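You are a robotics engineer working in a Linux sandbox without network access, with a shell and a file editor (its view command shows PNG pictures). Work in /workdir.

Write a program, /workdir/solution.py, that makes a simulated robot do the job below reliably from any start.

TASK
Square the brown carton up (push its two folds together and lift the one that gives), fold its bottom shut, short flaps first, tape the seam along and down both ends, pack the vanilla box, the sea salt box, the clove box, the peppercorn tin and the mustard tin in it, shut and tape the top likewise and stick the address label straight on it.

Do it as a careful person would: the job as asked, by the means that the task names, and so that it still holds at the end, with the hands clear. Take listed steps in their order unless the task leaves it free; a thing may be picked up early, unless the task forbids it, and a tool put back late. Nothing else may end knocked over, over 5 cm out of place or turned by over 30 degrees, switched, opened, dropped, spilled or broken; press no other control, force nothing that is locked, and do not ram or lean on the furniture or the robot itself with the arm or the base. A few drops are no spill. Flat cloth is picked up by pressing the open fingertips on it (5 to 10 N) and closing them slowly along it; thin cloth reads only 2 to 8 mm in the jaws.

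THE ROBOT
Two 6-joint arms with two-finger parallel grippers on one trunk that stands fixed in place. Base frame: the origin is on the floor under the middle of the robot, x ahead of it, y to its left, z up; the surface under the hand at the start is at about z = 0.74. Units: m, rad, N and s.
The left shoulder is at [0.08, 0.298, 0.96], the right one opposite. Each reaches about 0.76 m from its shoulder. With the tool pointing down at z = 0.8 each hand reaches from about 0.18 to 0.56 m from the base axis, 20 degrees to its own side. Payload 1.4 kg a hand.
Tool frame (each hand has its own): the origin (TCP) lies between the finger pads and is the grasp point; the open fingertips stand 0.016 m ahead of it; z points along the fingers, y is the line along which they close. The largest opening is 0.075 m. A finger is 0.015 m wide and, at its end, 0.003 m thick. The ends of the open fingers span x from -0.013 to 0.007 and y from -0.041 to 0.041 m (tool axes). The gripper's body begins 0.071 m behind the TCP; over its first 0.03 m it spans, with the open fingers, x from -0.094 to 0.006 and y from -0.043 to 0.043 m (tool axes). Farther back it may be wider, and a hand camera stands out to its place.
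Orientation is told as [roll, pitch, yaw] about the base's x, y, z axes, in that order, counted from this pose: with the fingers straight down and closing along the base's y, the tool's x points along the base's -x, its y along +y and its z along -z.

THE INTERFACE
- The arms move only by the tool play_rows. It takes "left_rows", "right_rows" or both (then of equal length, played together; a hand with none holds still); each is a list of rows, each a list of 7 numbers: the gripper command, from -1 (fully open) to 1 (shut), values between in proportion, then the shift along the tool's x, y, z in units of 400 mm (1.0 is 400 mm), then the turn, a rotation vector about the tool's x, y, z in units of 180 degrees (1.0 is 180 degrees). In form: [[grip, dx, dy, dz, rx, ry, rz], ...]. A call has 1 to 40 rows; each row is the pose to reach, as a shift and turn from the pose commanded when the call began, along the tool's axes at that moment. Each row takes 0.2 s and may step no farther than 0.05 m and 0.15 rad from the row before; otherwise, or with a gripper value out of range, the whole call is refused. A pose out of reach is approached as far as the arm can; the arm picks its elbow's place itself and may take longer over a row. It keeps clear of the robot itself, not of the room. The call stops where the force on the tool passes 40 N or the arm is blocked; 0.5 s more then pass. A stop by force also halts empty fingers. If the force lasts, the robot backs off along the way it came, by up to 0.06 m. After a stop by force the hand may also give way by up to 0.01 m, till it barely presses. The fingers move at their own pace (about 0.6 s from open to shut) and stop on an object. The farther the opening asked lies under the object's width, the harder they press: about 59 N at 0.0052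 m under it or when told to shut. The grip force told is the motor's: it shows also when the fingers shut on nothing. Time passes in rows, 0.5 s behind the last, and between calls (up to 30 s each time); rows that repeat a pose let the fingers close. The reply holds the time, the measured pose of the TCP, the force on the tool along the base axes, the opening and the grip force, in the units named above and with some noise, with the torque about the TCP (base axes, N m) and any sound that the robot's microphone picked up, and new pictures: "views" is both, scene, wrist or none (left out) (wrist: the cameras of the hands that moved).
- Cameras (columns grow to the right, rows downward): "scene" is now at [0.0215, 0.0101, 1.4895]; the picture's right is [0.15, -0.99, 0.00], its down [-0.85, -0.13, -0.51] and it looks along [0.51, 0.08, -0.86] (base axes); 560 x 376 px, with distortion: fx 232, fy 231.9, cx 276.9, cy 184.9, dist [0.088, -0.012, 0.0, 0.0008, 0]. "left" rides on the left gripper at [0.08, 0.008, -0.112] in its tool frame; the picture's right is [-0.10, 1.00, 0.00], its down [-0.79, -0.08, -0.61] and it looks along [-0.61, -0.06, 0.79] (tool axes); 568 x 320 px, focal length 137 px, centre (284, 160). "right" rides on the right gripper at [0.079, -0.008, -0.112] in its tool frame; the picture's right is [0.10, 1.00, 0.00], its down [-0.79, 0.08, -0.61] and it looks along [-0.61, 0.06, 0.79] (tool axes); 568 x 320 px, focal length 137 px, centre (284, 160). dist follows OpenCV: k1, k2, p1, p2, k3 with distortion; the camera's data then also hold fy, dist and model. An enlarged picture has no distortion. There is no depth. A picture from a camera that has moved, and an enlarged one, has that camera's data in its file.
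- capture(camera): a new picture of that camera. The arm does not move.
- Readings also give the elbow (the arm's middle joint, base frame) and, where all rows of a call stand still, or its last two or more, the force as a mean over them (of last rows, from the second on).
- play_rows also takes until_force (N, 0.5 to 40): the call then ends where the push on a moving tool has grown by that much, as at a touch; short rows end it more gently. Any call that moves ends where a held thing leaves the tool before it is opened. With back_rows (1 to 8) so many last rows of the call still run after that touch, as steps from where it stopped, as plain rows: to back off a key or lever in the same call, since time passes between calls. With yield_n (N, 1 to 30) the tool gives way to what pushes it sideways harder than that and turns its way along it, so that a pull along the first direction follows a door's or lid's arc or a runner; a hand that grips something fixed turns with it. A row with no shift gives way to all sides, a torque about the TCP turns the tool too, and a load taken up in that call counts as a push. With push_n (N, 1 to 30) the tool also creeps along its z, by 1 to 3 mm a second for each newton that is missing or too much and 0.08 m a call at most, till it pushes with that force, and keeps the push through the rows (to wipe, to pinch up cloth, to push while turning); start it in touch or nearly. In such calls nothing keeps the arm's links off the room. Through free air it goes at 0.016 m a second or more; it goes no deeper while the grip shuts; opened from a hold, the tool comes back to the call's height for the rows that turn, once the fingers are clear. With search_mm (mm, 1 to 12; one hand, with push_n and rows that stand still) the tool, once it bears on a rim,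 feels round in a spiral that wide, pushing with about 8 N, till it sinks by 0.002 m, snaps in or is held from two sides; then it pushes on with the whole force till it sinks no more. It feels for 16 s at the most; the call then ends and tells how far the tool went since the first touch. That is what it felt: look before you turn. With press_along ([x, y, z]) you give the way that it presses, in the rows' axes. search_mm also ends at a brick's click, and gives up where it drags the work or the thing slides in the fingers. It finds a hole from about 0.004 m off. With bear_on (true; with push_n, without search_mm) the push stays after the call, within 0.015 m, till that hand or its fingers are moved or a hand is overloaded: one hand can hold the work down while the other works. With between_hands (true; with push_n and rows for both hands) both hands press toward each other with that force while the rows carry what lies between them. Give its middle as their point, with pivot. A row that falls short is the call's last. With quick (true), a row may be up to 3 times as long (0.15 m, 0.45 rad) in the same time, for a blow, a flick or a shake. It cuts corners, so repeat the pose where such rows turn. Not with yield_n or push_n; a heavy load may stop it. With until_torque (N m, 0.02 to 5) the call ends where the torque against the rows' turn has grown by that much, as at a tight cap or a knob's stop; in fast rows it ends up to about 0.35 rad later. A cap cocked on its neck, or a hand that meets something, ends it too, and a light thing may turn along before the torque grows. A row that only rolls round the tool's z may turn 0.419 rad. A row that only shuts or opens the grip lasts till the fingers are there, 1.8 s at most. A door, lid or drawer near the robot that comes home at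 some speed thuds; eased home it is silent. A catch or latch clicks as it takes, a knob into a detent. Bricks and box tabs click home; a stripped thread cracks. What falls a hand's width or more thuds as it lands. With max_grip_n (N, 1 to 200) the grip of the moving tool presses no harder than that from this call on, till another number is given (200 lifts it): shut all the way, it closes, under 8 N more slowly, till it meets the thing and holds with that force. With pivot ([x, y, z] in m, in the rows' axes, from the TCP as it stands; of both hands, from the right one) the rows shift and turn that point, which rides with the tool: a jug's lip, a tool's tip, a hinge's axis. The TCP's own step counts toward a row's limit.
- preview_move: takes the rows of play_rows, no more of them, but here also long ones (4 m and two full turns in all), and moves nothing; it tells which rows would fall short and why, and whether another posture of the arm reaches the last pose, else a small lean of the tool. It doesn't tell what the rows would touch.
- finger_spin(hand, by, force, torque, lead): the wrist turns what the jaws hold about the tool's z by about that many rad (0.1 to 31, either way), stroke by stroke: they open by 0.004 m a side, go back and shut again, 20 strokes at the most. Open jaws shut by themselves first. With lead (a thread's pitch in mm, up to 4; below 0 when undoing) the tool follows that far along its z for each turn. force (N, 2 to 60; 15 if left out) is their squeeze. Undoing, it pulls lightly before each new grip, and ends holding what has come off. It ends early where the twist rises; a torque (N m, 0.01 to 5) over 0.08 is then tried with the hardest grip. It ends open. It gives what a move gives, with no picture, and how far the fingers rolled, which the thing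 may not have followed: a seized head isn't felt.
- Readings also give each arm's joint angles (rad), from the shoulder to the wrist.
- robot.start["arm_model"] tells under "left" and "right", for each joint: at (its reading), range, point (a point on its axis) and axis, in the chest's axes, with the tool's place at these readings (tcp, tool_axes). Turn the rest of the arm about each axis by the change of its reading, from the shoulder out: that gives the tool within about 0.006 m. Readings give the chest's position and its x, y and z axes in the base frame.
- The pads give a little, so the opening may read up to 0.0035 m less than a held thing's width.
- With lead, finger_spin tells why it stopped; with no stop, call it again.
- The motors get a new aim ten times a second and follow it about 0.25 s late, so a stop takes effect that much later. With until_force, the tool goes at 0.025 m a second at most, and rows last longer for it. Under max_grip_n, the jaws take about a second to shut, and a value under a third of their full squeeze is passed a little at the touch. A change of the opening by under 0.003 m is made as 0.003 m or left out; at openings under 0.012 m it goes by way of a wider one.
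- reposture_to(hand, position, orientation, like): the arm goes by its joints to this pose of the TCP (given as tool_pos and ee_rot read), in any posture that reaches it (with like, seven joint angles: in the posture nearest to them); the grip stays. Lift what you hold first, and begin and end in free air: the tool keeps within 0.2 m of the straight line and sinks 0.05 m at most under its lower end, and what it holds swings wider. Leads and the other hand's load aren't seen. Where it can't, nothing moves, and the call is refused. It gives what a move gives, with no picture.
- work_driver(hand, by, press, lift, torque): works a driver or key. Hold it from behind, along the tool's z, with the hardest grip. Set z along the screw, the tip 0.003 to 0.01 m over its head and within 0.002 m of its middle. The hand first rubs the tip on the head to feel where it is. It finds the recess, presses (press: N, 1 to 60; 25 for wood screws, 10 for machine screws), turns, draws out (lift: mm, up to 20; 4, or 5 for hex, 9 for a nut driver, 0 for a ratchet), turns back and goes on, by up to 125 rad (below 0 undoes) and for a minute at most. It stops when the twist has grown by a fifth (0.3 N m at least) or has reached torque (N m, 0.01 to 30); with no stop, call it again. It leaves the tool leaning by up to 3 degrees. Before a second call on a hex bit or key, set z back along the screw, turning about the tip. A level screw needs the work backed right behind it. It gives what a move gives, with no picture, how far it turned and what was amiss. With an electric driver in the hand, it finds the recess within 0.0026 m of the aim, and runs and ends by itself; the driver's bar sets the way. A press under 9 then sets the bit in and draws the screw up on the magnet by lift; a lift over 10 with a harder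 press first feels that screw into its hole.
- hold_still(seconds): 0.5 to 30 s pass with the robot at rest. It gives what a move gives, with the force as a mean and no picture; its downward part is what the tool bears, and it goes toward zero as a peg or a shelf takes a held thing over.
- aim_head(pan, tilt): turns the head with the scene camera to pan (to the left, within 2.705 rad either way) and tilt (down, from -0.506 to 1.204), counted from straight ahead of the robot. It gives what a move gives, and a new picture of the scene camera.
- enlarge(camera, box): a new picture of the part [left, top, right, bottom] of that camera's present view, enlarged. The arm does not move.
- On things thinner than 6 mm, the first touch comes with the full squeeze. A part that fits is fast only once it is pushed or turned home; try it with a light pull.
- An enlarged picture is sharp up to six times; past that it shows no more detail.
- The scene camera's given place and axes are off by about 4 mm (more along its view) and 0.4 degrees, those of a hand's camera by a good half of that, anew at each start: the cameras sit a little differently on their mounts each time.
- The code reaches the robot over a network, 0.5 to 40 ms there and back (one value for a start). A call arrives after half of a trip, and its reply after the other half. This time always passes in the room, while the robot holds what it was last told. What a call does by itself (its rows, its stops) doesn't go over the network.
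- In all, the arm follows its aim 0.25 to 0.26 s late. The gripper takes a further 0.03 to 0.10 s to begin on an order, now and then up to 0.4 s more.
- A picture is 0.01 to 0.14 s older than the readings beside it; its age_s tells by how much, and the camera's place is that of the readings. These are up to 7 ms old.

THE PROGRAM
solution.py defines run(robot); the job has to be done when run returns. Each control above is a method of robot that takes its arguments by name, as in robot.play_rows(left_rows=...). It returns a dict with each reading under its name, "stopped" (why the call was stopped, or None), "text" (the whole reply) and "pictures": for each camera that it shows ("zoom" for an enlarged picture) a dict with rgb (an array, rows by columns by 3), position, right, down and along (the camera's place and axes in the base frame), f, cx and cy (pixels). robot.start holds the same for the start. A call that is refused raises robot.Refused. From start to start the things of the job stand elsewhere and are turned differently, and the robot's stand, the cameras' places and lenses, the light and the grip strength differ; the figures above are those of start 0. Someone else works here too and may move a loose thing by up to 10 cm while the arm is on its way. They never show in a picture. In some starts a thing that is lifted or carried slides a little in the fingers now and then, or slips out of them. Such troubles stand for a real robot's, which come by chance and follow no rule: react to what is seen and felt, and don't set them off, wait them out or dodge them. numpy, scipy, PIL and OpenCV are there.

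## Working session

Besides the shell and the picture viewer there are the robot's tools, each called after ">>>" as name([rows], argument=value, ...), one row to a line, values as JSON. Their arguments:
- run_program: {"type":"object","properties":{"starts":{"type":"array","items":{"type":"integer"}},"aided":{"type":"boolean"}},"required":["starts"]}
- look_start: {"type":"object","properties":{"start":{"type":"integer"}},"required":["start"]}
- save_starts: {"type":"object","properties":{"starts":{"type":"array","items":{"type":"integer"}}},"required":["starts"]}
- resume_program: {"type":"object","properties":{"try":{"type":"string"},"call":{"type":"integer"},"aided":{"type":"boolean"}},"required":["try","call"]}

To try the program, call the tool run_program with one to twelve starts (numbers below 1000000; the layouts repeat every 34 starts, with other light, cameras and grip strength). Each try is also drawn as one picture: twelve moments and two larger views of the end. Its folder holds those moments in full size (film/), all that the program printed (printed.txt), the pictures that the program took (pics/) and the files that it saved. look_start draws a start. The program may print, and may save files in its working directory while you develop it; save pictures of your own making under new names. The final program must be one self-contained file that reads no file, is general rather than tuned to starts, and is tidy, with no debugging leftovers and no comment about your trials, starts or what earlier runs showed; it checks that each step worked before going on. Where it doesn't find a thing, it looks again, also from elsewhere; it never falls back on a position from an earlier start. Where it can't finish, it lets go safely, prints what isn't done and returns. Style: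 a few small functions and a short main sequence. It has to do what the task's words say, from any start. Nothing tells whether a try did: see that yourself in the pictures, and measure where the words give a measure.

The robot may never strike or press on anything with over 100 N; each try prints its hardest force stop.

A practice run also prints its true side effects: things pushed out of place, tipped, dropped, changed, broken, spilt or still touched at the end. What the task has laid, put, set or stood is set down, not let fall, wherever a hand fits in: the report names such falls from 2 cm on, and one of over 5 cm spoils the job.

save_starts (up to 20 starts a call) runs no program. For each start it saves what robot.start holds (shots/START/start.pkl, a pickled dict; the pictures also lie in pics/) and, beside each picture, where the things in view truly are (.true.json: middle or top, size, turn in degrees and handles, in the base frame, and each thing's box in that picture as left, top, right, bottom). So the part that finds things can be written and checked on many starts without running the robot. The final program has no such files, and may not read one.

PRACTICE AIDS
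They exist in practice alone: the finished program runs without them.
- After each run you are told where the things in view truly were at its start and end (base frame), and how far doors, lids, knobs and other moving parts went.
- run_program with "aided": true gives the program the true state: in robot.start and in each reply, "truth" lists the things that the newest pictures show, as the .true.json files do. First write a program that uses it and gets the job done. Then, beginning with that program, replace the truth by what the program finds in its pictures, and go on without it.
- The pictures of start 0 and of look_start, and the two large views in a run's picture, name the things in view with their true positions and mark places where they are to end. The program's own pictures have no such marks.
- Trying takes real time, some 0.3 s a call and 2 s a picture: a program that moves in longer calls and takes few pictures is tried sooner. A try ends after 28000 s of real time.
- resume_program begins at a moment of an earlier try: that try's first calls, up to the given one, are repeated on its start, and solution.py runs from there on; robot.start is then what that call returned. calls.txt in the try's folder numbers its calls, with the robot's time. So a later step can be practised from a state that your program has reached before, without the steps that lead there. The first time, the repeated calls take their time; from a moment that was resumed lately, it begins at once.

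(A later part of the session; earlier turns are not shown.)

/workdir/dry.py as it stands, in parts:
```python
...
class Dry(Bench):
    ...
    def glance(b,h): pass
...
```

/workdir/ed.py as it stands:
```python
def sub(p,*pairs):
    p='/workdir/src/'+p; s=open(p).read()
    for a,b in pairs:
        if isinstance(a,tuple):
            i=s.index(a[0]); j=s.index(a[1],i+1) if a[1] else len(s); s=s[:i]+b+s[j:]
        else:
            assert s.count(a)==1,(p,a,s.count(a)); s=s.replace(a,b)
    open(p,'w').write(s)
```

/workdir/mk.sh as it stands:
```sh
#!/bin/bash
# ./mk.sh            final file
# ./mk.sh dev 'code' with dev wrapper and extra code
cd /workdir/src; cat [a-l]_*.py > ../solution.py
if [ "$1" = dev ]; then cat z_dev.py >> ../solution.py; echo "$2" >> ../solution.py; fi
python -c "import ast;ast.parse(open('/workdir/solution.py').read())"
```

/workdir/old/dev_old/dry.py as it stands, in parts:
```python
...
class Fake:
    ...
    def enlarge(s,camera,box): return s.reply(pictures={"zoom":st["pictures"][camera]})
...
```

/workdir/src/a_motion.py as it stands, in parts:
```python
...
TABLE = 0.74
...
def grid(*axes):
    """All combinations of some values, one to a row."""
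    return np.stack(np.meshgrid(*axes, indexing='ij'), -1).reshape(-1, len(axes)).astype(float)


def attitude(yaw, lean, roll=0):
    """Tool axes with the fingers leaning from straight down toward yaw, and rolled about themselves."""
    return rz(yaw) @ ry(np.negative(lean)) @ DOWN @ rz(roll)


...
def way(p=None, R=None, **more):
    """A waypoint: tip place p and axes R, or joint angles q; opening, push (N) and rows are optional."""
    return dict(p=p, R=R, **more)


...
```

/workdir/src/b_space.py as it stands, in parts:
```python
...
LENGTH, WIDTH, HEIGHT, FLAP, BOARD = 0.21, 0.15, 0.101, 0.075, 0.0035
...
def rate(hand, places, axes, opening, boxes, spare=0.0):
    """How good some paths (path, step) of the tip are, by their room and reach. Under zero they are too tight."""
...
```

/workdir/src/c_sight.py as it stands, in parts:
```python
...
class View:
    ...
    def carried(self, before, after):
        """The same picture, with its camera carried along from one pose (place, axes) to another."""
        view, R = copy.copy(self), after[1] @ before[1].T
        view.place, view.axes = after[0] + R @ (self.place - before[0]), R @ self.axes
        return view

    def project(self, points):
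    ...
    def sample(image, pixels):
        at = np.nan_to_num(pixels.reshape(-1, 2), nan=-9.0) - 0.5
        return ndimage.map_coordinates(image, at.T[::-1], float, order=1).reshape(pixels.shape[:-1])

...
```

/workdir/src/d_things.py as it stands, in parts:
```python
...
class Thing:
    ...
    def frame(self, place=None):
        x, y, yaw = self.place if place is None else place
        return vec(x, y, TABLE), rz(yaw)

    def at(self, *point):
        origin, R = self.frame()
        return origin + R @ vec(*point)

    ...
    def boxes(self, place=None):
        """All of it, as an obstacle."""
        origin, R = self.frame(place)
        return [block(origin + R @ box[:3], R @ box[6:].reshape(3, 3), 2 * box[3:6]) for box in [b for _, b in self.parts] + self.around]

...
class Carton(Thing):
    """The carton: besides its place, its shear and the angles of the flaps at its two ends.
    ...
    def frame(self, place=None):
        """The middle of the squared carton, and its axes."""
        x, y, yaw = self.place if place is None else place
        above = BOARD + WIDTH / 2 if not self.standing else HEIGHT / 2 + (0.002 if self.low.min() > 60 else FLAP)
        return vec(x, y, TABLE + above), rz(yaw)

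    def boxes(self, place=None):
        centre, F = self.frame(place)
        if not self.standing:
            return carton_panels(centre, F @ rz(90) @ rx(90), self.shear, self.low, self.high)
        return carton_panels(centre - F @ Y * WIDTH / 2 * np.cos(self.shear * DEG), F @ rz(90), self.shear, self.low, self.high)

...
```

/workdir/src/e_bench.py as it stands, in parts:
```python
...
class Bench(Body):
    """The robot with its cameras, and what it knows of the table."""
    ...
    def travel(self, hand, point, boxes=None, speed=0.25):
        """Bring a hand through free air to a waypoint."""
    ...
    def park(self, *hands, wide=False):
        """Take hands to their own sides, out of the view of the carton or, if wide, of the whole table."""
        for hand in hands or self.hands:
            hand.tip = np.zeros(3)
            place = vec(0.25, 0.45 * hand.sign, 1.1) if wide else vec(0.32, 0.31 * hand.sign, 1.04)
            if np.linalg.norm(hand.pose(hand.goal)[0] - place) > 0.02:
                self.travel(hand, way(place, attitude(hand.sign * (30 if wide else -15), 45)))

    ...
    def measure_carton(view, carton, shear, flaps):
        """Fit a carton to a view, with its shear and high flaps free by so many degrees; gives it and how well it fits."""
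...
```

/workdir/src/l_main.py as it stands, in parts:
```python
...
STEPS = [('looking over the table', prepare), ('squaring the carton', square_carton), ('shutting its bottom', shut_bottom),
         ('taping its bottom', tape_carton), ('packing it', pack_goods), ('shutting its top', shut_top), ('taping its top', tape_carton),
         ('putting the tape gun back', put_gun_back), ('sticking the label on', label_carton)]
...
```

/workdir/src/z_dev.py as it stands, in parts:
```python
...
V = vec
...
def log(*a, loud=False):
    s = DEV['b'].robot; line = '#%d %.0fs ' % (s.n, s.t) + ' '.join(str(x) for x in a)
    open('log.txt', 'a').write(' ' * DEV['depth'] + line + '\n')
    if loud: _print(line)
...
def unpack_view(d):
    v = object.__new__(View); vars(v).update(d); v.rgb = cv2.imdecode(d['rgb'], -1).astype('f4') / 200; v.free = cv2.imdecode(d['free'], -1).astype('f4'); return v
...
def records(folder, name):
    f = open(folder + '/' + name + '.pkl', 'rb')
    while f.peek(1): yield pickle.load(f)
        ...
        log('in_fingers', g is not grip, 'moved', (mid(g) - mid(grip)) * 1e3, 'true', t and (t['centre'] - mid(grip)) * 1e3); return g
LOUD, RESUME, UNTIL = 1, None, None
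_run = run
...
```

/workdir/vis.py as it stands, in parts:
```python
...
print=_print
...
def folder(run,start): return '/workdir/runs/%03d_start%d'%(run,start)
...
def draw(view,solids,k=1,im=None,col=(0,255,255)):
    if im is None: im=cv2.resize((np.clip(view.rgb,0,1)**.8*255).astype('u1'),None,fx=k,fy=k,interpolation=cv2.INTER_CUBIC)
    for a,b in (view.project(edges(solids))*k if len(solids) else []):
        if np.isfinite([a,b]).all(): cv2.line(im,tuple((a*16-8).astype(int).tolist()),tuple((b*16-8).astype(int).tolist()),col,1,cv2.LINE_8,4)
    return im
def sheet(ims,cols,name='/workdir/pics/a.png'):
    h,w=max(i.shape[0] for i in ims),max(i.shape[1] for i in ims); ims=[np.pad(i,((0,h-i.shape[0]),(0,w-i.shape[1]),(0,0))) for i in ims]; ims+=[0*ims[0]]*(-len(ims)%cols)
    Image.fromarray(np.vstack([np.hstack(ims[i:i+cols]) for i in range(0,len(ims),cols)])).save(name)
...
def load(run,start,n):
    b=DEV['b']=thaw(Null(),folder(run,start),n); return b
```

```bash
cd /workdir && cat src/g_items.py; cat vis.py | head -60
```

```text
# ---------------------------------------------------------------- the goods

class Grip:
    """How a hand holds one of the goods: the tool's axes and place in the frame of that thing."""

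    def __init__(self, hand, thing, side, lean, back=0.0):
        self.hand, self.thing, self.side, self.width = hand, thing, side, thing.size[1 - side // 90]
        self.axes, self.place = attitude(side, lean), max(thing.size[2] - 0.008, 0.023) * Z - back * thing.size * rz(side)[:, 0]
        self.opening = min(OPEN, self.width + 0.03)

    def best(self, places, axes, opening, boxes, cost):
        """Of some paths of the tool, the best one: its score and its waypoints."""
        self.hand.tip = np.zeros(3)
        axes = np.broadcast_to(axes, places.shape + (3,))
        between = np.concatenate([places, (places[:, 1:] + places[:, :-1]) / 2], 1), np.concatenate([axes, axes[:, 1:]], 1)
        score = rate(self.hand, *between, opening, boxes) - cost
        return score.max(), [way(p, R) for p, R in zip(places[score.argmax()], axes[score.argmax()])]

    def taking(self, boxes, slack=(0,)):
        """The way down to the thing and up with it; the jaws may meet it askew by the angles in slack."""
        thing = self.thing
        g = grid(range(0, 360, 15) if thing.round else (0, 180), [0] if thing.round else slack, slack)
        frames = rz(thing.place[2] + g[:, 0])
        axes = rz(g[:, 1]) @ frames @ turn(rz(self.side) @ X, g[:, 2] * DEG) @ self.axes
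        down = thing.frame()[0] + frames @ self.place + 0.01 * np.abs(np.sin(g[:, 2:] * DEG)) * Z
        farther = inverse(self.hand.base, down + 0.015 * unit(down - self.hand.base), axes, self.hand.offset)[1]
        cost = ((g[:, 1:] / 16) ** 2).sum(1) + 50 * max(0, self.width - 0.054) + 10 * np.maximum(-farther, 0)
        return self.best(np.stack([down + 0.03 * Z - 0.04 * axes[..., 2], down, down + 0.05 * Z], 1), axes[:, None], self.opening, boxes, cost)

    def setting(self, spots, worth, boxes, toward):
        """The way down to one of some spots on the table, if possible with the thing's length toward a point."""
        g = grid(range(len(spots)), range(0, 360, 20))
        spots, worth, frames = spots[g[:, 0].astype(int)], worth[g[:, 0].astype(int)], rz(g[:, 1])
        askew = wrap(g[:, 1] - np.arctan2(*(spots - toward).T[1::-1]) / DEG, 180) * (not self.thing.round)
        down = spots + frames @ self.place
        return self.best(np.stack([down + 0.05 * Z, down], 1), (frames @ self.axes)[:, None], self.width + 0.02, boxes, (askew / 50) ** 2 - worth)

    def stowing(self, carton, boxes):
        """The way down into the carton, over its floor to the thing's slot and down, and a first step back."""
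        thing, height = self.thing, vec(1, 0.7, 0.4, 0.15, 0.055, 0.05, 0, 0.15)
        g = grid((-100, -90, -80, 80, 90, 100) if thing.round else (-90, 90), (-12, -6, 0, 6, 12), range(-18, 19, 6), (0, 15, 30))
        frames = carton.frame()[1] @ rx(g[:, 1]) @ ry(g[:, 2]) @ rz(g[:, 0])
        floor = np.array([carton.at(*xy, 0.006 - HEIGHT / 2) for xy in [thing.entry] * 5 + [thing.slot] * 3])
        middles = floor + ((np.abs(frames[:, 2]) @ thing.size / 2)[:, None] + 0.19 * height)[..., None] * Z
        frames = turn(unit(np.cross(floor[0] - self.hand.base, Z)), g[:, 3:] * height ** 2 * DEG) @ frames[:, None]
        places = middles + frames @ (self.place - thing.size[2] / 2 * Z)
        boxes = [box for box in boxes if box[2] > TABLE + 0.012]
        return self.best(places, frames @ self.axes, self.width + 0.008, boxes, ((g[:, 1:3] / 25) ** 2).sum(1) + g[:, 3] / 200)

    def frame(self, p, R):
        """Where the thing is when the tool is at a pose."""
        return p - R @ self.axes.T @ self.place, R @ self.axes.T

    def holds(self):
        return abs(self.hand.width - self.width) < 0.007


def pick(bench, grip, points):
    """Take one of the goods, after a last look at where it stands."""
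    hand, thing, before = grip.hand, grip.thing, grip.thing.place
    bench.approach({hand: dict(points[0], opening=grip.opening)})
    if not bench.sight(hand, thing):
        raise Failed('the %s is not where it was' % thing.name)
    shift, twist = vec(*(thing.place - before)[:2], 0), rz((thing.place - before)[2] * (not thing.round))
    above, down, up = (way(point['p'] + shift, twist @ point['R']) for point in points)
    bench.move({hand: [above, down]}, 0.08)
    if hand.lag() < 0.014:
        bench.move({hand: way(opening=SHUT, rows=6)}, max_grip_n=16)
    if not grip.holds() or hand.opening:
        bench.move({hand: [way(opening=grip.opening, rows=3), above]}, 0.1)
        raise Failed('the hand did not get the %s' % thing.name)
    corners = grid(*[(-0.5, 0, 0.5)] * 3) * thing.size + thing.size[2] / 2 * Z
    hand.load = np.column_stack([(corners - grip.place) @ grip.axes, np.full(27, 0.002)])
    bench.held[hand] = grip
    bench.move({hand: up}, 0.1)


def lay(bench, grip, down, opening, back):
    """Set what a hand holds down at a waypoint, let go and draw back."""
    hand = grip.hand
    bench.move({hand: dict(down, push=-1.5 * Z)}, 0.07)
    if not grip.holds():
        raise Failed('the %s slipped from the hand' % grip.thing.name)
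    origin, R = grip.frame(*hand.pose())
    grip.thing.place = vec(*origin[:2], np.arctan2(R[1, 0], R[0, 0]) / DEG)
    hand.load = np.zeros((0, 4))
    del bench.held[hand]
    bench.move({hand: [way(opening=opening, push=np.zeros(3), rows=4)] + back}, 0.12)


def free_spots(bench, hand, thing, zone):
    """Places on the table for a thing, clear of the others and handy for packing, and what each is worth."""
    spots = grid(np.arange(0.22, 0.7, 0.02), np.arange(-0.2, 0.7, 0.02), [TABLE])
    radius = 0.006 + 0.42 * np.linalg.norm(thing.size[:2])
    apart = lambda boxes: np.min([distance(spots + 0.005 * Z, box) for box in boxes], 0) - radius
    room, reach = apart(bench.boxes(thing)[1:]), np.linalg.norm((spots - bench.left.base)[:, :2], axis=1)
    worth = 30 * np.minimum(room, 0.045) - 60 * np.clip(0.02 - apart(zone), 0, 0.1) - 15 * np.maximum(np.abs(reach - 0.34) - 0.08, 0) - 1.35
    worth -= 25 * np.maximum(0.33 - spots[:, 0], 0)
    good = (room > 0.012) & (bench.inside(spots) > radius + 0.01) & (np.linalg.norm((spots - hand.base)[:, :2], axis=1) < 0.68)
    best = np.flatnonzero(good)[np.argsort(-worth[good])[:60:3]]
    return spots[best], worth[best]


def shift(bench, thing, zone):
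    """Move one of the goods to a better place on the table, out of a zone."""
    boxes, plans = bench.boxes(thing), []
    for hand in bench.hands:
        spots, worth = free_spots(bench, hand, thing, zone)
        for side, lean, back in itertools.product((0, 90) if 0.055 < thing.size[0] < 0.07 else [0], (0, 10, 20, 30, 40, 50, 55, 60), [0] if thing.round else (0, 0.3, -0.3)):
            grip = Grip(hand, thing, side, lean, back)
            score, taking = grip.taking(boxes, range(-30, 31, 10))
            if len(spots) and score > max([-15] + [plan[0] - 3 for plan in plans]):
                more, setting = grip.setting(spots, worth, boxes, bench.left.base)
                plans.append((score + more - lean / 100 - 3 * abs(back), grip, taking, setting))
    score, grip, taking, setting = max(plans, key=lambda plan: plan[0], default=(-99,) * 4)
    if score < -20:
        raise Failed('no hand can move the ' + thing.name)
    if np.linalg.norm(setting[1]['p'] - taking[1]['p']) < 0.015:
        return
    bench.park(bench.hands[grip.hand is bench.left], wide=True)
    pick(bench, grip, taking)
    bench.approach({grip.hand: setting[0]}, boxes)
    lay(bench, grip, setting[1], grip.width + 0.02, setting[:1])


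def plan_packing(bench, thing, carton):
    """The best grip that takes a thing from the table into a carton: how far it falls short of the ideal, the grip and the way to the thing."""
    boxes, plans = bench.boxes(thing, bench.carton) + carton.boxes(), []
    for lean in (-20, -10, 0, 5, 10, 15, 20, 30, 40, 50):
        grip = Grip(bench.left, thing, 0, lean)
        plans.append((grip.stowing(carton, carton.boxes())[0], grip, *grip.taking(boxes)))
    ideal = max(plan[0] for plan in plans) + 1.5
    return min(((ideal - stowing - min(score, 1.5), grip, taking) for stowing, grip, score, taking in plans), key=lambda plan: plan[0])


def make_room(bench, zone):
    """Move the goods that stand in a zone, or where they could not be packed from."""
    ready = bench.carton.but(place=bench.site, shear=90.0, standing=True, low=np.full(4, 90.0), high=vec(0, -30, 0, -30))
    for thing in sorted(bench.items, key=lambda thing: -thing.place[1]):
        for _ in range(2):
            near = min(distance(thing.solids()[0], box).min() for box in zone) < 0.005
            if not near and plan_packing(bench, thing, ready)[0] < 1.0:
                break
            insist(bench, shift, thing, zone)


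def in_fingers(bench, grip):
    """Correct a grip by how the thing shows between the fingers."""
    def slid(numbers):
        other = copy.copy(grip)
        other.axes, other.place = grip.axes @ ry(numbers[2]), grip.place + grip.axes @ vec(numbers[0], 0, numbers[1])
        return other

    def model(numbers):
        origin, R = slid(numbers).frame(*grip.hand.pose())
        return [(view, [origin + form(box) @ R.T for form, box in grip.thing.parts])]

    view = bench.glance(grip.hand)
    image = view.closed(grip.thing.colour(view).astype(np.float32), grip.hand.pose()[0], 0.008)
    numbers, met = match(model, [image], np.zeros(3), vec(0.006, 0.004, 6), (0.014, 0.01, 0.006, 0.004, 0.004))
    return slid(numbers) if met[0] > 0.5 else grip


def stow(bench, grip, path):
    """Lower what a hand holds into its slot or, where it lands on something there, a little beside it."""
    hand = grip.hand
    for aside in 0.012 * np.array([0 * X, -Y, Y, -X, X]):
        points = [way(point['p'] + aside, point['R']) for point in path]
        bench.move({hand: points[1:6]}, 0.07)
        if hand.pose()[0][2] < points[5]['p'][2] + 0.012:
            bench.settle(hand)
            return lay(bench, grip, points[6], grip.width + 0.008, points[7:] + points[2::-1])
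    bench.move({hand: points[2::-1]}, 0.07)
    raise Failed('the %s finds no room in the carton' % grip.thing.name)


def pack(bench, thing):
    """Put one of the goods into the open carton."""
    if thing in bench.packed:
        return
    carton = bench.see_carton()
    if plan_packing(bench, thing, carton)[0] > 1.6:
        shift(bench, thing, [site_zone(bench)])
    shortfall, grip, taking = plan_packing(bench, thing, carton)
    if shortfall > 10:
        raise Failed('no grip takes the %s into the carton' % thing.name)
    boxes = bench.boxes(thing)
    pick(bench, grip, taking)
    bench.approach({grip.hand: grip.stowing(carton, boxes)[1][0]}, boxes)
    grip = bench.held[grip.hand] = in_fingers(bench, grip)
    stow(bench, grip, grip.stowing(carton, boxes)[1])
    bench.packed.append(thing)
import pickle,glob,os,sys,time
os.environ['OMP_NUM_THREADS']='1'
DRY=True
for f in sorted(glob.glob('/workdir/src/[a-l]_*.py'))+['/workdir/src/z_dev.py']: exec(compile(open(f).read(),f,'exec'))
print=_print
from PIL import Image
class Null:
    n=0;t=0;truth={};fresh=set()
def folder(run,start): return '/workdir/runs/%03d_start%d'%(run,start)
def data():
    for d in sorted(glob.glob('/workdir/runs/050*')):
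        st,log=pickle.load(open(d+'/data.pkl','rb')); yield int(d[-2:]),st,log,{t['name']:t for l in log[:-1] for t in l[1]['truth']}
def pic(l): return list(l[1]['pictures'].values())[0]
def draw(view,solids,k=1,im=None,col=(0,255,255)):
    if im is None: im=cv2.resize((np.clip(view.rgb,0,1)**.8*255).astype('u1'),None,fx=k,fy=k,interpolation=cv2.INTER_CUBIC)
    for a,b in (view.project(edges(solids))*k if len(solids) else []):
        if np.isfinite([a,b]).all(): cv2.line(im,tuple((a*16-8).astype(int).tolist()),tuple((b*16-8).astype(int).tolist()),col,1,cv2.LINE_8,4)
    return im
def sheet(ims,cols,name='/workdir/pics/a.png'):
    h,w=max(i.shape[0] for i in ims),max(i.shape[1] for i in ims); ims=[np.pad(i,((0,h-i.shape[0]),(0,w-i.shape[1]),(0,0))) for i in ims]; ims+=[0*ims[0]]*(-len(ims)%cols)
    Image.fromarray(np.vstack([np.hstack(ims[i:i+cols]) for i in range(0,len(ims),cols)])).save(name)
def rep(f,n):
    l=[l for l in open(f+'/replies.txt') if l.startswith('#%d '%n)][0]; d={}
    for p in l.split(' | '):
        k,_,v=p.partition(': ')
        try: d[k]=eval(v)
        except Exception: pass
    return d
def log(*a,**k): pass
def keep(*a): pass
def load(run,start,n):
    b=DEV['b']=thaw(Null(),folder(run,start),n); return b
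```

```bash
cd /workdir && cat > t5.py <<'E'
from vis import *
ims=[]
for st in (58,59,34):
    f=folder(57,st)
    states=[(n,name) for n,name,_ in records(f,'states')]
    ends=[n for n,name in states if name=='finish_strip']
    cs=list(records(f,'cartons'))
    for e in ends:
        c=[c for c in cs if c[0]>e]
        if not c: continue
        n,pv,cv_,a,t=c[0]; view=unpack_view(pv); carton=Carton(); vars(carton).update(cv_)
        carton,met=Bench.measure_carton(view,carton,*a)
        top=HEIGHT/2+BOARD
        line = [(y, top) for y in np.linspace(-0.09, 0.095, 12)] + [(LENGTH / 2 + BOARD, top - down) for down in (0.018, 0.026, 0.034)]
        depth = cv2.cvtColor(cv2.GaussianBlur(view.rgb, (0, 0), 1.5), cv2.COLOR_RGB2HSV)[..., 1]
        px=view.project(np.array([[carton.at(x, y, z) for x in (-0.055, 0.055, -0.008, 0.008)] for y, z in line]))
        across = view.sample(depth, px)
        print(st,e,n,met,(across[:, 2:].max(1) - across[:, :2].min(1)).round(2), across[:,:2].min(1).round(2)[[0,6,13]])
        im=draw(view,[])
        for p in px.reshape(-1,2): cv2.circle(im,tuple(p.astype(int).tolist()),1,(0,255,255),-1)
        ims.append(im)
sheet(ims,3)
E
python t5.py
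```

```text
58 194 210 0.8707709205536597 [0.32 0.32 0.32 0.32 0.33 0.31 0.33 0.32 0.32 0.33 0.32 0.33 0.35 0.35 0.36] [0.42 0.42 0.46]
58 517 531 0.8125658758026711 [0.31 0.31 0.32 0.32 0.31 0.32 0.31 0.32 0.33 0.31 0.33 0.34 0.34 0.07 0.01] [0.42 0.43 0.46]
59 210 226 0.9462420193463305 [0.32 0.3  0.31 0.31 0.3  0.31 0.31 0.3  0.31 0.31 0.31 0.33 0.34 0.33 0.33] [0.44 0.45 0.49]
59 456 472 0.8146717524840273 [0.31 0.3  0.29 0.3  0.31 0.3  0.3  0.3  0.3  0.31 0.31 0.32 0.33 0.32 0.33] [0.45 0.45 0.49]
34 222 238 0.9566473994894342 [0.3  0.3  0.3  0.3  0.3  0.3  0.3  0.3  0.3  0.3  0.31 0.31 0.34 0.33 0.33] [0.44 0.44 0.49]
34 602 618 0.104198949197829 [ 0.03  0.03  0.03  0.03  0.03  0.02  0.   -0.02 -0.02  0.74  0.03  0.    0.    0.    0.01] [0.04 0.04 0.45]
```

View /workdir/pics/a.png

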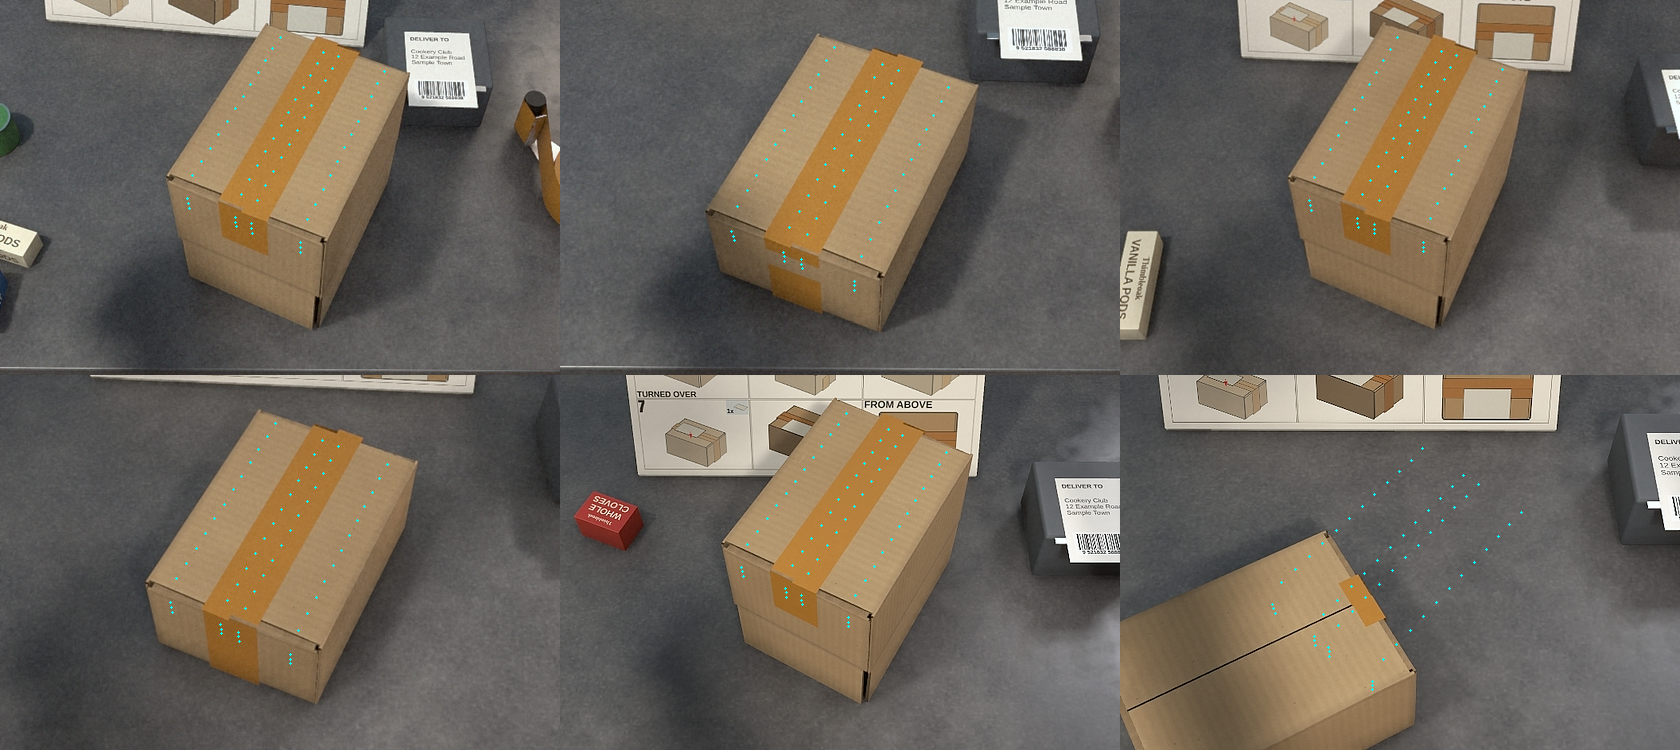

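```bash
cd /workdir && python - <<'E'
from ed import sub
sub('z_dev.py',("LOUD, RESUME, UNTIL = 1, None, None",'''def inspect(b):
    h, c = b.right, b.carton; h.tip = np.zeros(3)
    g = grid((-.15, -.12, -.09), (-.2, -.17), (.1, .13), (45, 60, 75), (35, 45))
    P = np.array([c.at(*x[:2], 0) * V(1, 1, 0) + (TABLE + c.frame()[0][2] - TABLE + x[2]) * Z for x in g]); R = attitude(g[:, 3], g[:, 4])
    s = rate(h, P[:, None], R[:, None], h.opening, b.boxes()) + g[:, 3] / 50 - 20 * g[:, 1]; k = s.argmax()
    try:
        b.travel(h, way(P[k], R[k])); v = b.glance(h); px = v.project(np.array([c.at(x, -.105, z) for x in (-.08, .08) for z in (-.055, .06)]))
        m = (np.nanmin(px, 0) + np.nanmax(px, 0)) / 2; half = V(568, 320) / 2 * np.clip(((np.nanmax(px, 0) - np.nanmin(px, 0)) / V(568, 320)).max(), 1 / 6, 1); m = np.clip(m, half, V(568, 320) - half)
        r = b.robot.enlarge(camera='right', box=np.concatenate([m - half, m + half]).round().astype(int).tolist())
        cv2.imwrite('far_%d.png' % b.robot.n, np.asarray(r['pictures']['zoom']['rgb'])[..., ::-1]); b.park()
    except Failed as e: log('inspect', e, loud=True)
INSPECT = False
_tape_carton = tape_carton
def tape_carton(b):
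    _tape_carton(b)
    if INSPECT: inspect(b)
STEPS[:] = [(n, globals()[f.__name__]) for n, f in STEPS]
LOUD, RESUME, UNTIL = 1, None, None'''))
E
cat > t5.py <<'E'
from vis import *
f=folder(57,59)
for n in [n for n,name,_ in records(f,'states') if name in('put_gun_back','pack_goods')]:
    b=load(57,59,n); h,c=b.right,b.carton; h.tip=np.zeros(3)
    g = grid((-.15, -.12, -.09), (-.2, -.17), (.1, .13), (45, 60, 75), (35, 45))
    P = np.array([c.at(*x[:2], 0) * V(1, 1, 0) + (TABLE + c.frame()[0][2] - TABLE + x[2]) * Z for x in g]); R = attitude(g[:, 3], g[:, 4])
    s = rate(h, P[:, None], R[:, None], h.opening, b.boxes()) + g[:, 3] / 50 - 20 * g[:, 1]; k = s.argmax()
    print(g[k],P[k],s[k],c.place)
    v=b.eyes['right'].carried((np.zeros(3),np.eye(3)),(P[k],R[k])); print(v.place, (v.place-c.frame()[0])@c.frame()[1], v.project(np.array([c.at(x, -.105, z) for x in (-.08, .08) for z in (-.055, .06)])))
E
python t5.py; cat src/k_label.py
```

```text
[-0.15 -0.2   0.1  45.   45.  ] [ 0.625 -0.227  0.965] 8.4 [ 0.5   -0.01  66.831]
[ 0.534 -0.327  0.988] [-0.278 -0.156  0.122] [[370.744  56.389]
 [371.752 135.553]
 [352.328 111.018]
 [352.046 156.361]]
[-0.15 -0.2   0.1  75.   45.  ] [ 0.599 -0.23   0.892] 9.0 [ 0.485 -0.007 64.028]
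[ 0.571 -0.362  0.915] [-0.281 -0.233  0.122] [[330.502  81.686]
 [328.719 143.884]
 [298.626 117.539]
 [296.335 156.357]]


# ---------------------------------------------------------------- the label

PINCH, PINCHED = vec(-0.003, 0, 0.016), np.column_stack([Z, -X, -Y])
LABEL_END, PEEL = vec(-0.047, 0, 0.075), np.array([(-0.038, 0, 0.005), (0, 0, -0.001), (-0.03, 0, 0.01), (-0.06, 0, 0.11)])


def find_label(view, end, axes, spread):
    """Fit the label to a view, near a guess of its pinched end and its axes; spread is how far
    it may be shifted along these and turned about two of them. Gives end and axes, or None."""
    pose = lambda n: (end + axes @ n[:3], axes @ rz(n[3]) @ ry(n[4]))
    sheet = lambda end, axes: [prism(block(end + axes @ (0.047 * X), axes, (0.114, 0.076, 0.0004)))]
    image = view.closed(white(view), end, 0.008)
    numbers, met = match(lambda n: [(view, sheet(*pose(n)))], [image], np.zeros(5), np.array(spread), (0.02, *CLOSING_IN))
    return pose(numbers) if met[0] > 0.45 and view.contrast(image, sheet(*pose(numbers))) > 0.3 else None


def label_in_scene(bench, end, axes, spread):
    return find_label(bench.zoom(end + grid((-0.06, 0.15), (-0.08, 0.08), [0]) @ axes.T), end, axes, spread)


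def peeling(bench, carton):
    """The best tool axes, in the label's frame, for pinching and peeling it beside a carton, with their score."""
    bench.right.tip, g, F = PINCH, grid((-8, 0, 8), (45, 52, 60)), bench.label.frame()[1]
    axes, places = attitude(g[:, 0], g[:, 1], -90), np.broadcast_to(bench.label.at(*LABEL_END) + PEEL @ F.T, (len(g), 4, 3))
    score = rate(bench.right, places, F @ axes[:, None].repeat(4, 1), 0.04, bench.boxes(bench.carton) + carton.boxes(), 0.03)
    score += (g[:, 1] - 60) / 40 - np.abs(g[:, 0]) / 16
    return score.max(), axes[score.argmax()]


def take_label(bench, label, deeper):
    """Pinch the end of the label that stands out of the feeder, and peel it off."""
    hand, axes, end, F = bench.right, peeling(bench, bench.carton)[1], label.at(*LABEL_END), label.frame()[1]
    bench.approach({hand: way(end + F @ PEEL[0], F @ axes, opening=0.04)})
    seen = find_label(bench.alone(bench.glance(hand), label), end, F, (0.01, 0.01, 0.008, 10, 0.01))
    if not seen:
        raise Failed('the label is not where it was')
    at, off, up = (way(seen[0] + seen[1] @ (step + deeper * X), seen[1] @ axes) for step in PEEL[1:])
    bench.move({hand: at}, 0.05)
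    bench.settle(hand)
    bench.move({hand: [way(opening=0.02, rows=3), way(opening=SHUT, rows=5)]})
    if hand.width > 0.003:
        bench.move({hand: [way(opening=0.03, rows=3), off]}, 0.05)
        raise Failed('the fingers met the feeder')
    bench.move({hand: [off, up]}, 0.05)


def on_flap(carton, y, z):
    """A point over the middle line of the label's place on the near top flap."""
    return carton.at(-0.027, y, 0.0535 + z)


def labelling(bench, carton, askew=0.0):
    """The best way for the right hand to roll the label down from its far end on: a score and waypoints."""
    angles, leans = vec(60, 40, 30, 20, 10, 0) * DEG, vec(65, 60, 55, 50)
    places = np.array([on_flap(carton, 0.094 * np.cos(a) - 0.057, 0.005 + 0.094 * np.sin(a)) for a in angles])
    axes = np.repeat(carton.frame()[1] @ attitude(-90, leans, -90)[:, None] @ ry(askew), len(places), 1)
    score = rate(bench.right, np.broadcast_to(places, axes.shape[:-1]), axes, 0.02, fixtures(bench)) - (65 - leans) / 20
    return score.max(), [way(p, R) for p, R in zip(places, axes[score.argmax()])]


def wiping(bench, carton):
    """The best way for the left hand down on the label's far end, clear of the right hand, and along the label: a score and waypoints."""
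    bench.left.tip, g = vec(0, 0, 0.016), grid(range(-180, -149, 5), range(50, 69, 6))
    places = np.array([on_flap(carton, y, z) for y, z in ((-0.045, 0.04), (-0.045, 0.003), (0.05, 0.003))])
    axes = np.repeat(carton.frame()[1] @ attitude(g[:, 0], g[:, 1])[:, None], len(places), 1)
    score = rate(bench.left, np.broadcast_to(places, axes.shape[:-1]), axes, SHUT, fixtures(bench)) - (((g - (-180, 56)) / 20) ** 2).sum(1)
    return score.max(), [way(p, R) for p, R in zip(places, axes[score.argmax()])]


def choose_labelling_place(bench):
    """Choose where the carton stands to be labelled, if possible where it is."""
    places = bench.carton.place + grid(vec(-0.04, -0.02, 0), vec(-0.06, -0.04, -0.02, 0, 0.02), vec(0, 7, 14, 21))
    room = np.min([distance(places * vec(1, 1, 0) + 0.8 * Z, box) for box in fixtures(bench)[1:]], 0)
    cartons = [bench.carton.but(place=place) for place in places]
    score = np.array([min(peeling(bench, carton)[0], 1.5) + min(labelling(bench, carton)[0], 2.4) + min(wiping(bench, carton)[0], 2.2) for carton in cartons])
    score += 100 * np.minimum(room - 0.16, 0) + 100 * np.minimum(bench.inside(places) - 0.11, 0) - np.abs(places - bench.carton.place) @ vec(8, 8, 0.02)
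    return places[score.argmax()]


def fetch_label(bench, label, depths):
    """Bring the label over the carton and see how it lies in the fingers; gives the waypoints that roll it down."""
    hand = bench.right
    take_label(bench, label, next(depths))
    hand.load = np.array([[-0.003 + x, 0, z, 0.02] for x in (-0.025, 0.025) for z in (0.046, 0.096)])
    bench.approach({hand: labelling(bench, bench.carton)[1][0]})
    end, R = hand.pose()
    seen = label_in_scene(bench, end, R @ PINCHED, (0.005, 0.005, 0.002, 5, 8))
    if not seen:
        hand.load = np.zeros((0, 4))
        raise Failed('the hand did not get the label')
    hand.tip, across = PINCH + (seen[0] - end) @ R * vec(1, 0, 1), seen[1][:, 1] @ R
    return labelling(bench, bench.carton, np.arctan2(-across[2], -across[0]) / DEG)[1]


def stick_label(bench, arc):
    """Lay the label on the near top flap, along the seam, and wipe it on."""
    (left, right), carton = bench.hands, bench.carton
    F = carton.frame()[1]
    bench.move({right: arc}, 0.04)
    right.load = np.zeros((0, 4))
    above, down, end = wiping(bench, carton)[1]
    bench.approach({left: dict(above, opening=SHUT)})
    bench.move({left: [down, way(push=-9 * Z, rows=3)]}, 0.05)
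    free = arc[-1]['p'] + 0.01 * arc[-1]['R'][:, 1] * np.sign(arc[-1]['R'][2, 1])
    bench.move({right: [way(free, opening=0.02, rows=4), way(free + 0.04 * F @ Y), way(free + F @ vec(-0.09, 0.05, 0.04))]}, 0.05)
    bench.park(right)
    bench.move({left: end}, 0.04)
    lift_off(bench, left)
    bench.see_carton()
    axes = carton.frame()[1] @ rz(-90)
    seen = label_in_scene(bench, on_flap(carton, 0.047, 0), axes, (0.015, 0.01, 0.001, 8, 0.01))
    if not seen or seen[1][:, 0] @ axes[:, 0] < np.cos(8 * DEG):
        raise Failed('the label does not lie straight on the carton')
```

```bash
cd /workdir && python - <<'E'
from ed import sub
sub('z_dev.py',("(.1, .13), (45, 60, 75), (35, 45))","(.04, .07, .1), (45, 60, 75, 90), (35, 45))"),("+ g[:, 3] / 50 - 20 * g[:, 1]","+ g[:, 3] / 20 - 20 * g[:, 1] - 5 * g[:, 2]"))
E
./mk.sh dev 'INSPECT=True'
```

```text
(no output)
```

>>> run_program(starts=[90,97,81,68,73,71,77,87,91,99,69,72], aided=true)

```text
start 90: the program ran to its end; ended at 1412 s after 569 calls; force stops 0; side effects: none; picture: runs/058_start90/film.png
truly, at the start (base frame, m): vanilla box middle [0.666, 0.298, 0.753], turned -77.0 degrees; brown carton inside top [0.423, 0.143, 0.818], turned -90.0 degrees; sea salt box middle [0.534, 0.557, 0.76], turned 125.0 degrees; clove box middle [0.426, 0.356, 0.758], turned -36.0 degrees; peppercorn tin middle [0.555, 0.378, 0.76], turned -70.0 degrees; mustard tin middle [0.426, 0.495, 0.76], turned -112.0 degrees; address label middle [0.598, -0.181, 0.815], turned -95.0 degrees; brown carton back bottom flap middle [0.38, -0.007, 0.751], turned to 0.0 degrees (shut 90.0, open 0.0); brown carton back wall middle [0.468, -0.007, 0.751], turned to 178.0 degrees (shut 90.0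, open 0.0); brown carton front bottom flap middle [0.379, 0.143, 0.742], turned to 0.0 degrees (shut 90.0, open 0.0); brown carton left bottom flap middle [0.383, 0.173, 0.748], turned to 0.0 degrees (shut 90.0, open 0.0); brown carton left wall middle [0.468, 0.173, 0.748], turned to 2.0 degrees (shut 90.0, open 0.0); brown carton back top flap middle [0.557, -0.007, 0.751], turned to 0.0 degrees (shut 90.0, open 0.0); brown carton front top flap middle [0.557, 0.143, 0.742], turned to 0.0 degrees (shut 90.0, open 0.0); brown carton left top flap middle [0.553, 0.173, 0.748], turned to 0.0 degrees (shut 90.0, open 0.0); label feeder middle [0.624, -0.183, 0.777], turned -95.0 degrees
truly, at the end (base frame, m): brown carton middle [0.484, 0.079, 0.792], turned -27.0 degrees; vanilla box middle [0.439, 0.067, 0.76], turned -25.0 degrees; brown carton inside top [0.45, 0.011, 0.748], turned -27.0 degrees; sea salt box middle [0.391, 0.016, 0.767], turned -27.0 degrees; clove box middle [0.525, 0.008, 0.765], turned -27.0 degrees; peppercorn tin middle [0.499, -0.052, 0.767], turned -125.0 degrees; mustard tin middle [0.454, -0.01, 0.765], turned -91.0 degrees; address label middle [0.448, -0.025, 0.846], turned -118.0 degrees; brown carton left top flap middle [0.392, 0.042, 0.839], turned to 89.9 degrees (shut 90.0, open 0.0); brown carton left wall middle [0.357, 0.058, 0.792], turned to 87.5 degrees (shut 90.0, open 0.0); brown carton front top flap middle [0.467, 0.045, 0.843], turned to 90.2 degrees (shut 90.0, open 0.0); brown carton back top flap middle [0.438, -0.026, 0.843], turned to 90.1 degrees (shut 90.0, open 0.0); brown carton back wall middle [0.421, -0.061, 0.792], turned to 92.5 degrees (shut 90.0, open 0.0); red tape gun middle [0.57, -0.389, 0.769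], turned 11.0 degrees; brown carton left bottom flap middle [0.392, 0.042, 0.745], turned to 89.7 degrees (shut 90.0, open 0.0); brown carton right top flap middle [0.513, -0.023, 0.839], turned to 89.9 degrees (shut 90.0, open 0.0)
truly, parts that move: brown carton back bottom flap turns from 90 (shut) to 0 (open) degrees: 0 at the start, 0 to 90.4 on the way, 90 at the end; brown carton back wall turns from 90 (shut) to 0 (open) degrees: 178 at the start, 45 to 178 on the way, 92.5 at the end; brown carton front bottom flap turns from 90 (shut) to 0 (open) degrees: 0 at the start, 0 to 90.4 on the way, 90 at the end; brown carton left bottom flap turns from 90 (shut) to 0 (open) degrees: 0 at the start, 0 to 152.8 on the way, 89.7 at the end; brown carton left wall turns from 90 (shut) to 0 (open) degrees: 2 at the start, 2 to 135 on the way, 87.5 at the end; brown carton back top flap turns from 90 (shut) to 0 (open) degrees: 0 at the start, -5.5 to 90.3 on the way, 90.1 at the end; brown carton front top flap turns from 90 (shut) to 0 (open) degrees: 0 at the start, 0 to 90.3 on the way, 90.2 at the end; brown carton left top flap turns from 90 (shut) to 0 (open) degrees: 0 at the start, -57.2 to 132.1 on the way, 89.9 at the end
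#225 614s Trying again: the tape does not cover the seam
#569 1412s END cpu 135 TRUE[0.45  0.011 0.792] y63.1 up+z tilt0 sh92.5 bot ?,90,?,? top 90,90,90,90

start 97: the program ran to its end; ended at 1335 s after 568 calls; force stops 0; side effects: none; picture: runs/058_start97/film.png
truly, at the start (base frame, m): brown carton middle [0.453, 0.007, 0.742], turned -65.0 degrees; vanilla box middle [0.502, 0.415, 0.753], turned -162.0 degrees; brown carton inside top [0.413, -0.013, 0.818], turned -65.0 degrees; sea salt box middle [0.545, 0.276, 0.76], turned 120.0 degrees; clove box middle [0.387, 0.179, 0.758], turned -87.0 degrees; peppercorn tin middle [0.375, 0.429, 0.76], turned -42.0 degrees; mustard tin middle [0.354, 0.299, 0.76], turned 111.0 degrees; address label middle [0.568, -0.308, 0.815], turned -100.0 degrees; red tape gun middle [0.493, -0.463, 0.769], turned -7.0 degrees; brown carton right bottom flap middle [0.454, -0.192, 0.744], turned to -0.0 degrees (shut 90.0, open 0.0); brown carton back bottom flap middle [0.437, -0.167, 0.751], turned to 0.0 degrees (shut 90.0, open 0.0); label feeder middle [0.594, -0.313, 0.777], turned -100.0 degrees; brown carton back wall middle [0.517, -0.129, 0.751], turned to 178.0 degrees (shut 90.0, open 0.0); brown carton front bottom flap middle [0.373, -0.032, 0.742], turned to 0.0 degrees (shut 90.0, open 0.0)
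truly, at the end (base frame, m): brown carton middle [0.514, 0.031, 0.792], turned -23.0 degrees; vanilla box middle [0.468, 0.012, 0.76], turned 158.0 degrees; brown carton inside top [0.484, -0.039, 0.748], turned -23.0 degrees; sea salt box middle [0.42, -0.035, 0.767], turned 156.0 degrees; clove box middle [0.565, -0.04, 0.765], turned -24.0 degrees; peppercorn tin middle [0.539, -0.099, 0.767], turned -126.0 degrees; mustard tin middle [0.483, -0.059, 0.763], turned 131.0 degrees; address label middle [0.477, -0.073, 0.845], turned -113.0 degrees; brown carton back top flap middle [0.474, -0.077, 0.843], turned to 90.0 degrees (shut 90.0, open 0.0); brown carton back wall middle [0.46, -0.112, 0.792], turned to 92.3 degrees (shut 90.0, open 0.0); red tape gun middle [0.488, -0.461, 0.769], turned -7.0 degrees; brown carton left top flap middle [0.424, -0.013, 0.839], turned to 89.9 degrees (shut 90.0, open 0.0); label feeder middle [0.594, -0.313, 0.777], turned -100.0 degrees; brown carton right top flap middle [0.55, -0.068, 0.839], turned to 89.9 degrees (shut 90.0, open 0.0); brown carton left wall middle [0.388, 0.001, 0.792], turned to 87.7 degrees (shut 90.0, open 0.0); brown carton front top flap middle [0.499, -0.004, 0.843], turned to 90.2 degrees (shut 90.0, open 0.0)
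truly, parts that move: brown carton right bottom flap turns from 90 (shut) to 0 (open) degrees: -0 at the start, -0 to 153 on the way, 89.7 at the end; brown carton back bottom flap turns from 90 (shut) to 0 (open) degrees: 0 at the start, 0 to 90.4 on the way, 90 at the end; brown carton back wall turns from 90 (shut) to 0 (open) degrees: 178 at the start, 45 to 178 on the way, 92.3 at the end; brown carton front bottom flap turns from 90 (shut) to 0 (open) degrees: 0 at the start, 0 to 90.4 on the way, 90 at the end; brown carton left bottom flap turns from 90 (shut) to 0 (open) degrees: 0 at the start, 0 to 153.1 on the way, 89.7 at the end; brown carton left wall turns from 90 (shut) to 0 (open) degrees: 2 at the start, 2 to 135 on the way, 87.7 at the end; brown carton left top flap turns from 90 (shut) to 0 (open) degrees: 0 at the start, -50.4 to 132 on the way, 89.9 at the end; brown carton front top flap turns from 90 (shut) to 0 (open) degrees: 0 at the start, 0 to 90.3 on the way, 90.2 at the end
#406 1027s Trying again: a long flap did not close
#443 1082s Trying again: a long flap did not close
#565 1327s REACH right hand out of reach, approached as far as the arm can: row 2 (row 2: the arm would meet the other arm; short by 0.00
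#565 1327s Stopped: a hand is out of reach. Not done: sticking the label on.
#568 1335s END cpu 113 TRUE[ 0.484 -0.039  0.792] y67.2 up+z tilt0 sh92.3 bot ?,?,?,? top 90,90,90,90

start 81: the program ran to its end; ended at 1551 s after 666 calls; force stops 0; side effects: pc label is still touched; picture: runs/058_start81/film.png
truly, at the start (base frame, m): vanilla box middle [0.44, 0.291, 0.753], turned 85.0 degrees; brown carton inside top [0.435, 0.02, 0.818], turned -90.0 degrees; sea salt box middle [0.566, 0.357, 0.76], turned 109.0 degrees; clove box middle [0.595, 0.174, 0.758], turned 155.0 degrees; peppercorn tin middle [0.312, 0.168, 0.76], turned 9.0 degrees; mustard tin middle [0.4, 0.179, 0.76], turned -134.0 degrees; address label middle [0.6, -0.325, 0.815], turned -90.0 degrees; brown carton back bottom flap middle [0.391, -0.13, 0.751], turned to 0.0 degrees (shut 90.0, open 0.0); brown carton front bottom flap middle [0.391, 0.02, 0.742], turned to 0.0 degrees (shut 90.0, open 0.0); brown carton left bottom flap middle [0.395, 0.05, 0.748], turned to 0.0 degrees (shut 90.0, open 0.0); brown carton back wall middle [0.48, -0.13, 0.751], turned to 178.0 degrees (shut 90.0, open 0.0); brown carton left wall middle [0.48, 0.05, 0.748], turned to 2.0 degrees (shut 90.0, open 0.0); brown carton back top flap middle [0.569, -0.13, 0.751], turned to 0.0 degrees (shut 90.0, open 0.0); brown carton left top flap middle [0.565, 0.05, 0.748], turned to 0.0 degrees (shut 90.0, open 0.0)
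truly, at the end (base frame, m): brown carton middle [0.546, 0.068, 0.792], turned -29.0 degrees; vanilla box middle [0.491, 0.054, 0.76], turned 149.0 degrees; sea salt box middle [0.441, 0.014, 0.767], turned -28.0 degrees; clove box middle [0.577, 0.006, 0.765], turned 148.0 degrees; peppercorn tin middle [0.55, -0.056, 0.767], turned 135.0 degrees; mustard tin middle [0.503, -0.02, 0.765], turned -97.0 degrees; address label middle [0.505, -0.033, 0.853], turned -119.0 degrees; brown carton back top flap middle [0.488, -0.031, 0.843], turned to 90.0 degrees (shut 90.0, open 0.0); brown carton left top flap middle [0.447, 0.034, 0.839], turned to 90.0 degrees (shut 90.0, open 0.0); brown carton right top flap middle [0.569, -0.03, 0.839], turned to 90.0 degrees (shut 90.0, open 0.0); brown carton front top flap middle [0.528, 0.035, 0.843], turned to 90.3 degrees (shut 90.0, open 0.0); brown carton back wall middle [0.47, -0.065, 0.792], turned to 88.6 degrees (shut 90.0, open 0.0); brown carton left wall middle [0.414, 0.053, 0.792], turned to 91.4 degrees (shut 90.0, open 0.0); brown carton right wall middle [0.602, -0.049, 0.792], turned to 91.4 degrees (shut 90.0, open 0.0); brown carton back bottom flap middle [0.488, -0.031, 0.742], turned to 90.0 degrees (shut 90.0, open 0.0); brown carton right bottom flap middle [0.569, -0.03, 0.745], turned to 89.7 degrees (shut 90.0, open 0.0)
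truly, parts that move: brown carton back bottom flap turns from 90 (shut) to 0 (open) degrees: 0 at the start, 0 to 90.4 on the way, 90 at the end; brown carton front bottom flap turns from 90 (shut) to 0 (open) degrees: 0 at the start, 0 to 90.4 on the way, 90 at the end; brown carton left bottom flap turns from 90 (shut) to 0 (open) degrees: 0 at the start, 0 to 153.7 on the way, 89.7 at the end; brown carton back wall turns from 90 (shut) to 0 (open) degrees: 178 at the start, 45 to 178 on the way, 88.6 at the end; brown carton left wall turns from 90 (shut) to 0 (open) degrees: 2 at the start, 2 to 135 on the way, 91.4 at the end; brown carton back top flap turns from 90 (shut) to 0 (open) degrees: 0 at the start, -7.3 to 90.3 on the way, 90 at the end; brown carton left top flap turns from 90 (shut) to 0 (open) degrees: 0 at the start, -52.3 to 132.1 on the way, 90 at the end; brown carton front top flap turns from 90 (shut) to 0 (open) degrees: 0 at the start, -1.2 to 90.3 on the way, 90.3 at the end
#172 457s Trying again: a long flap did not close
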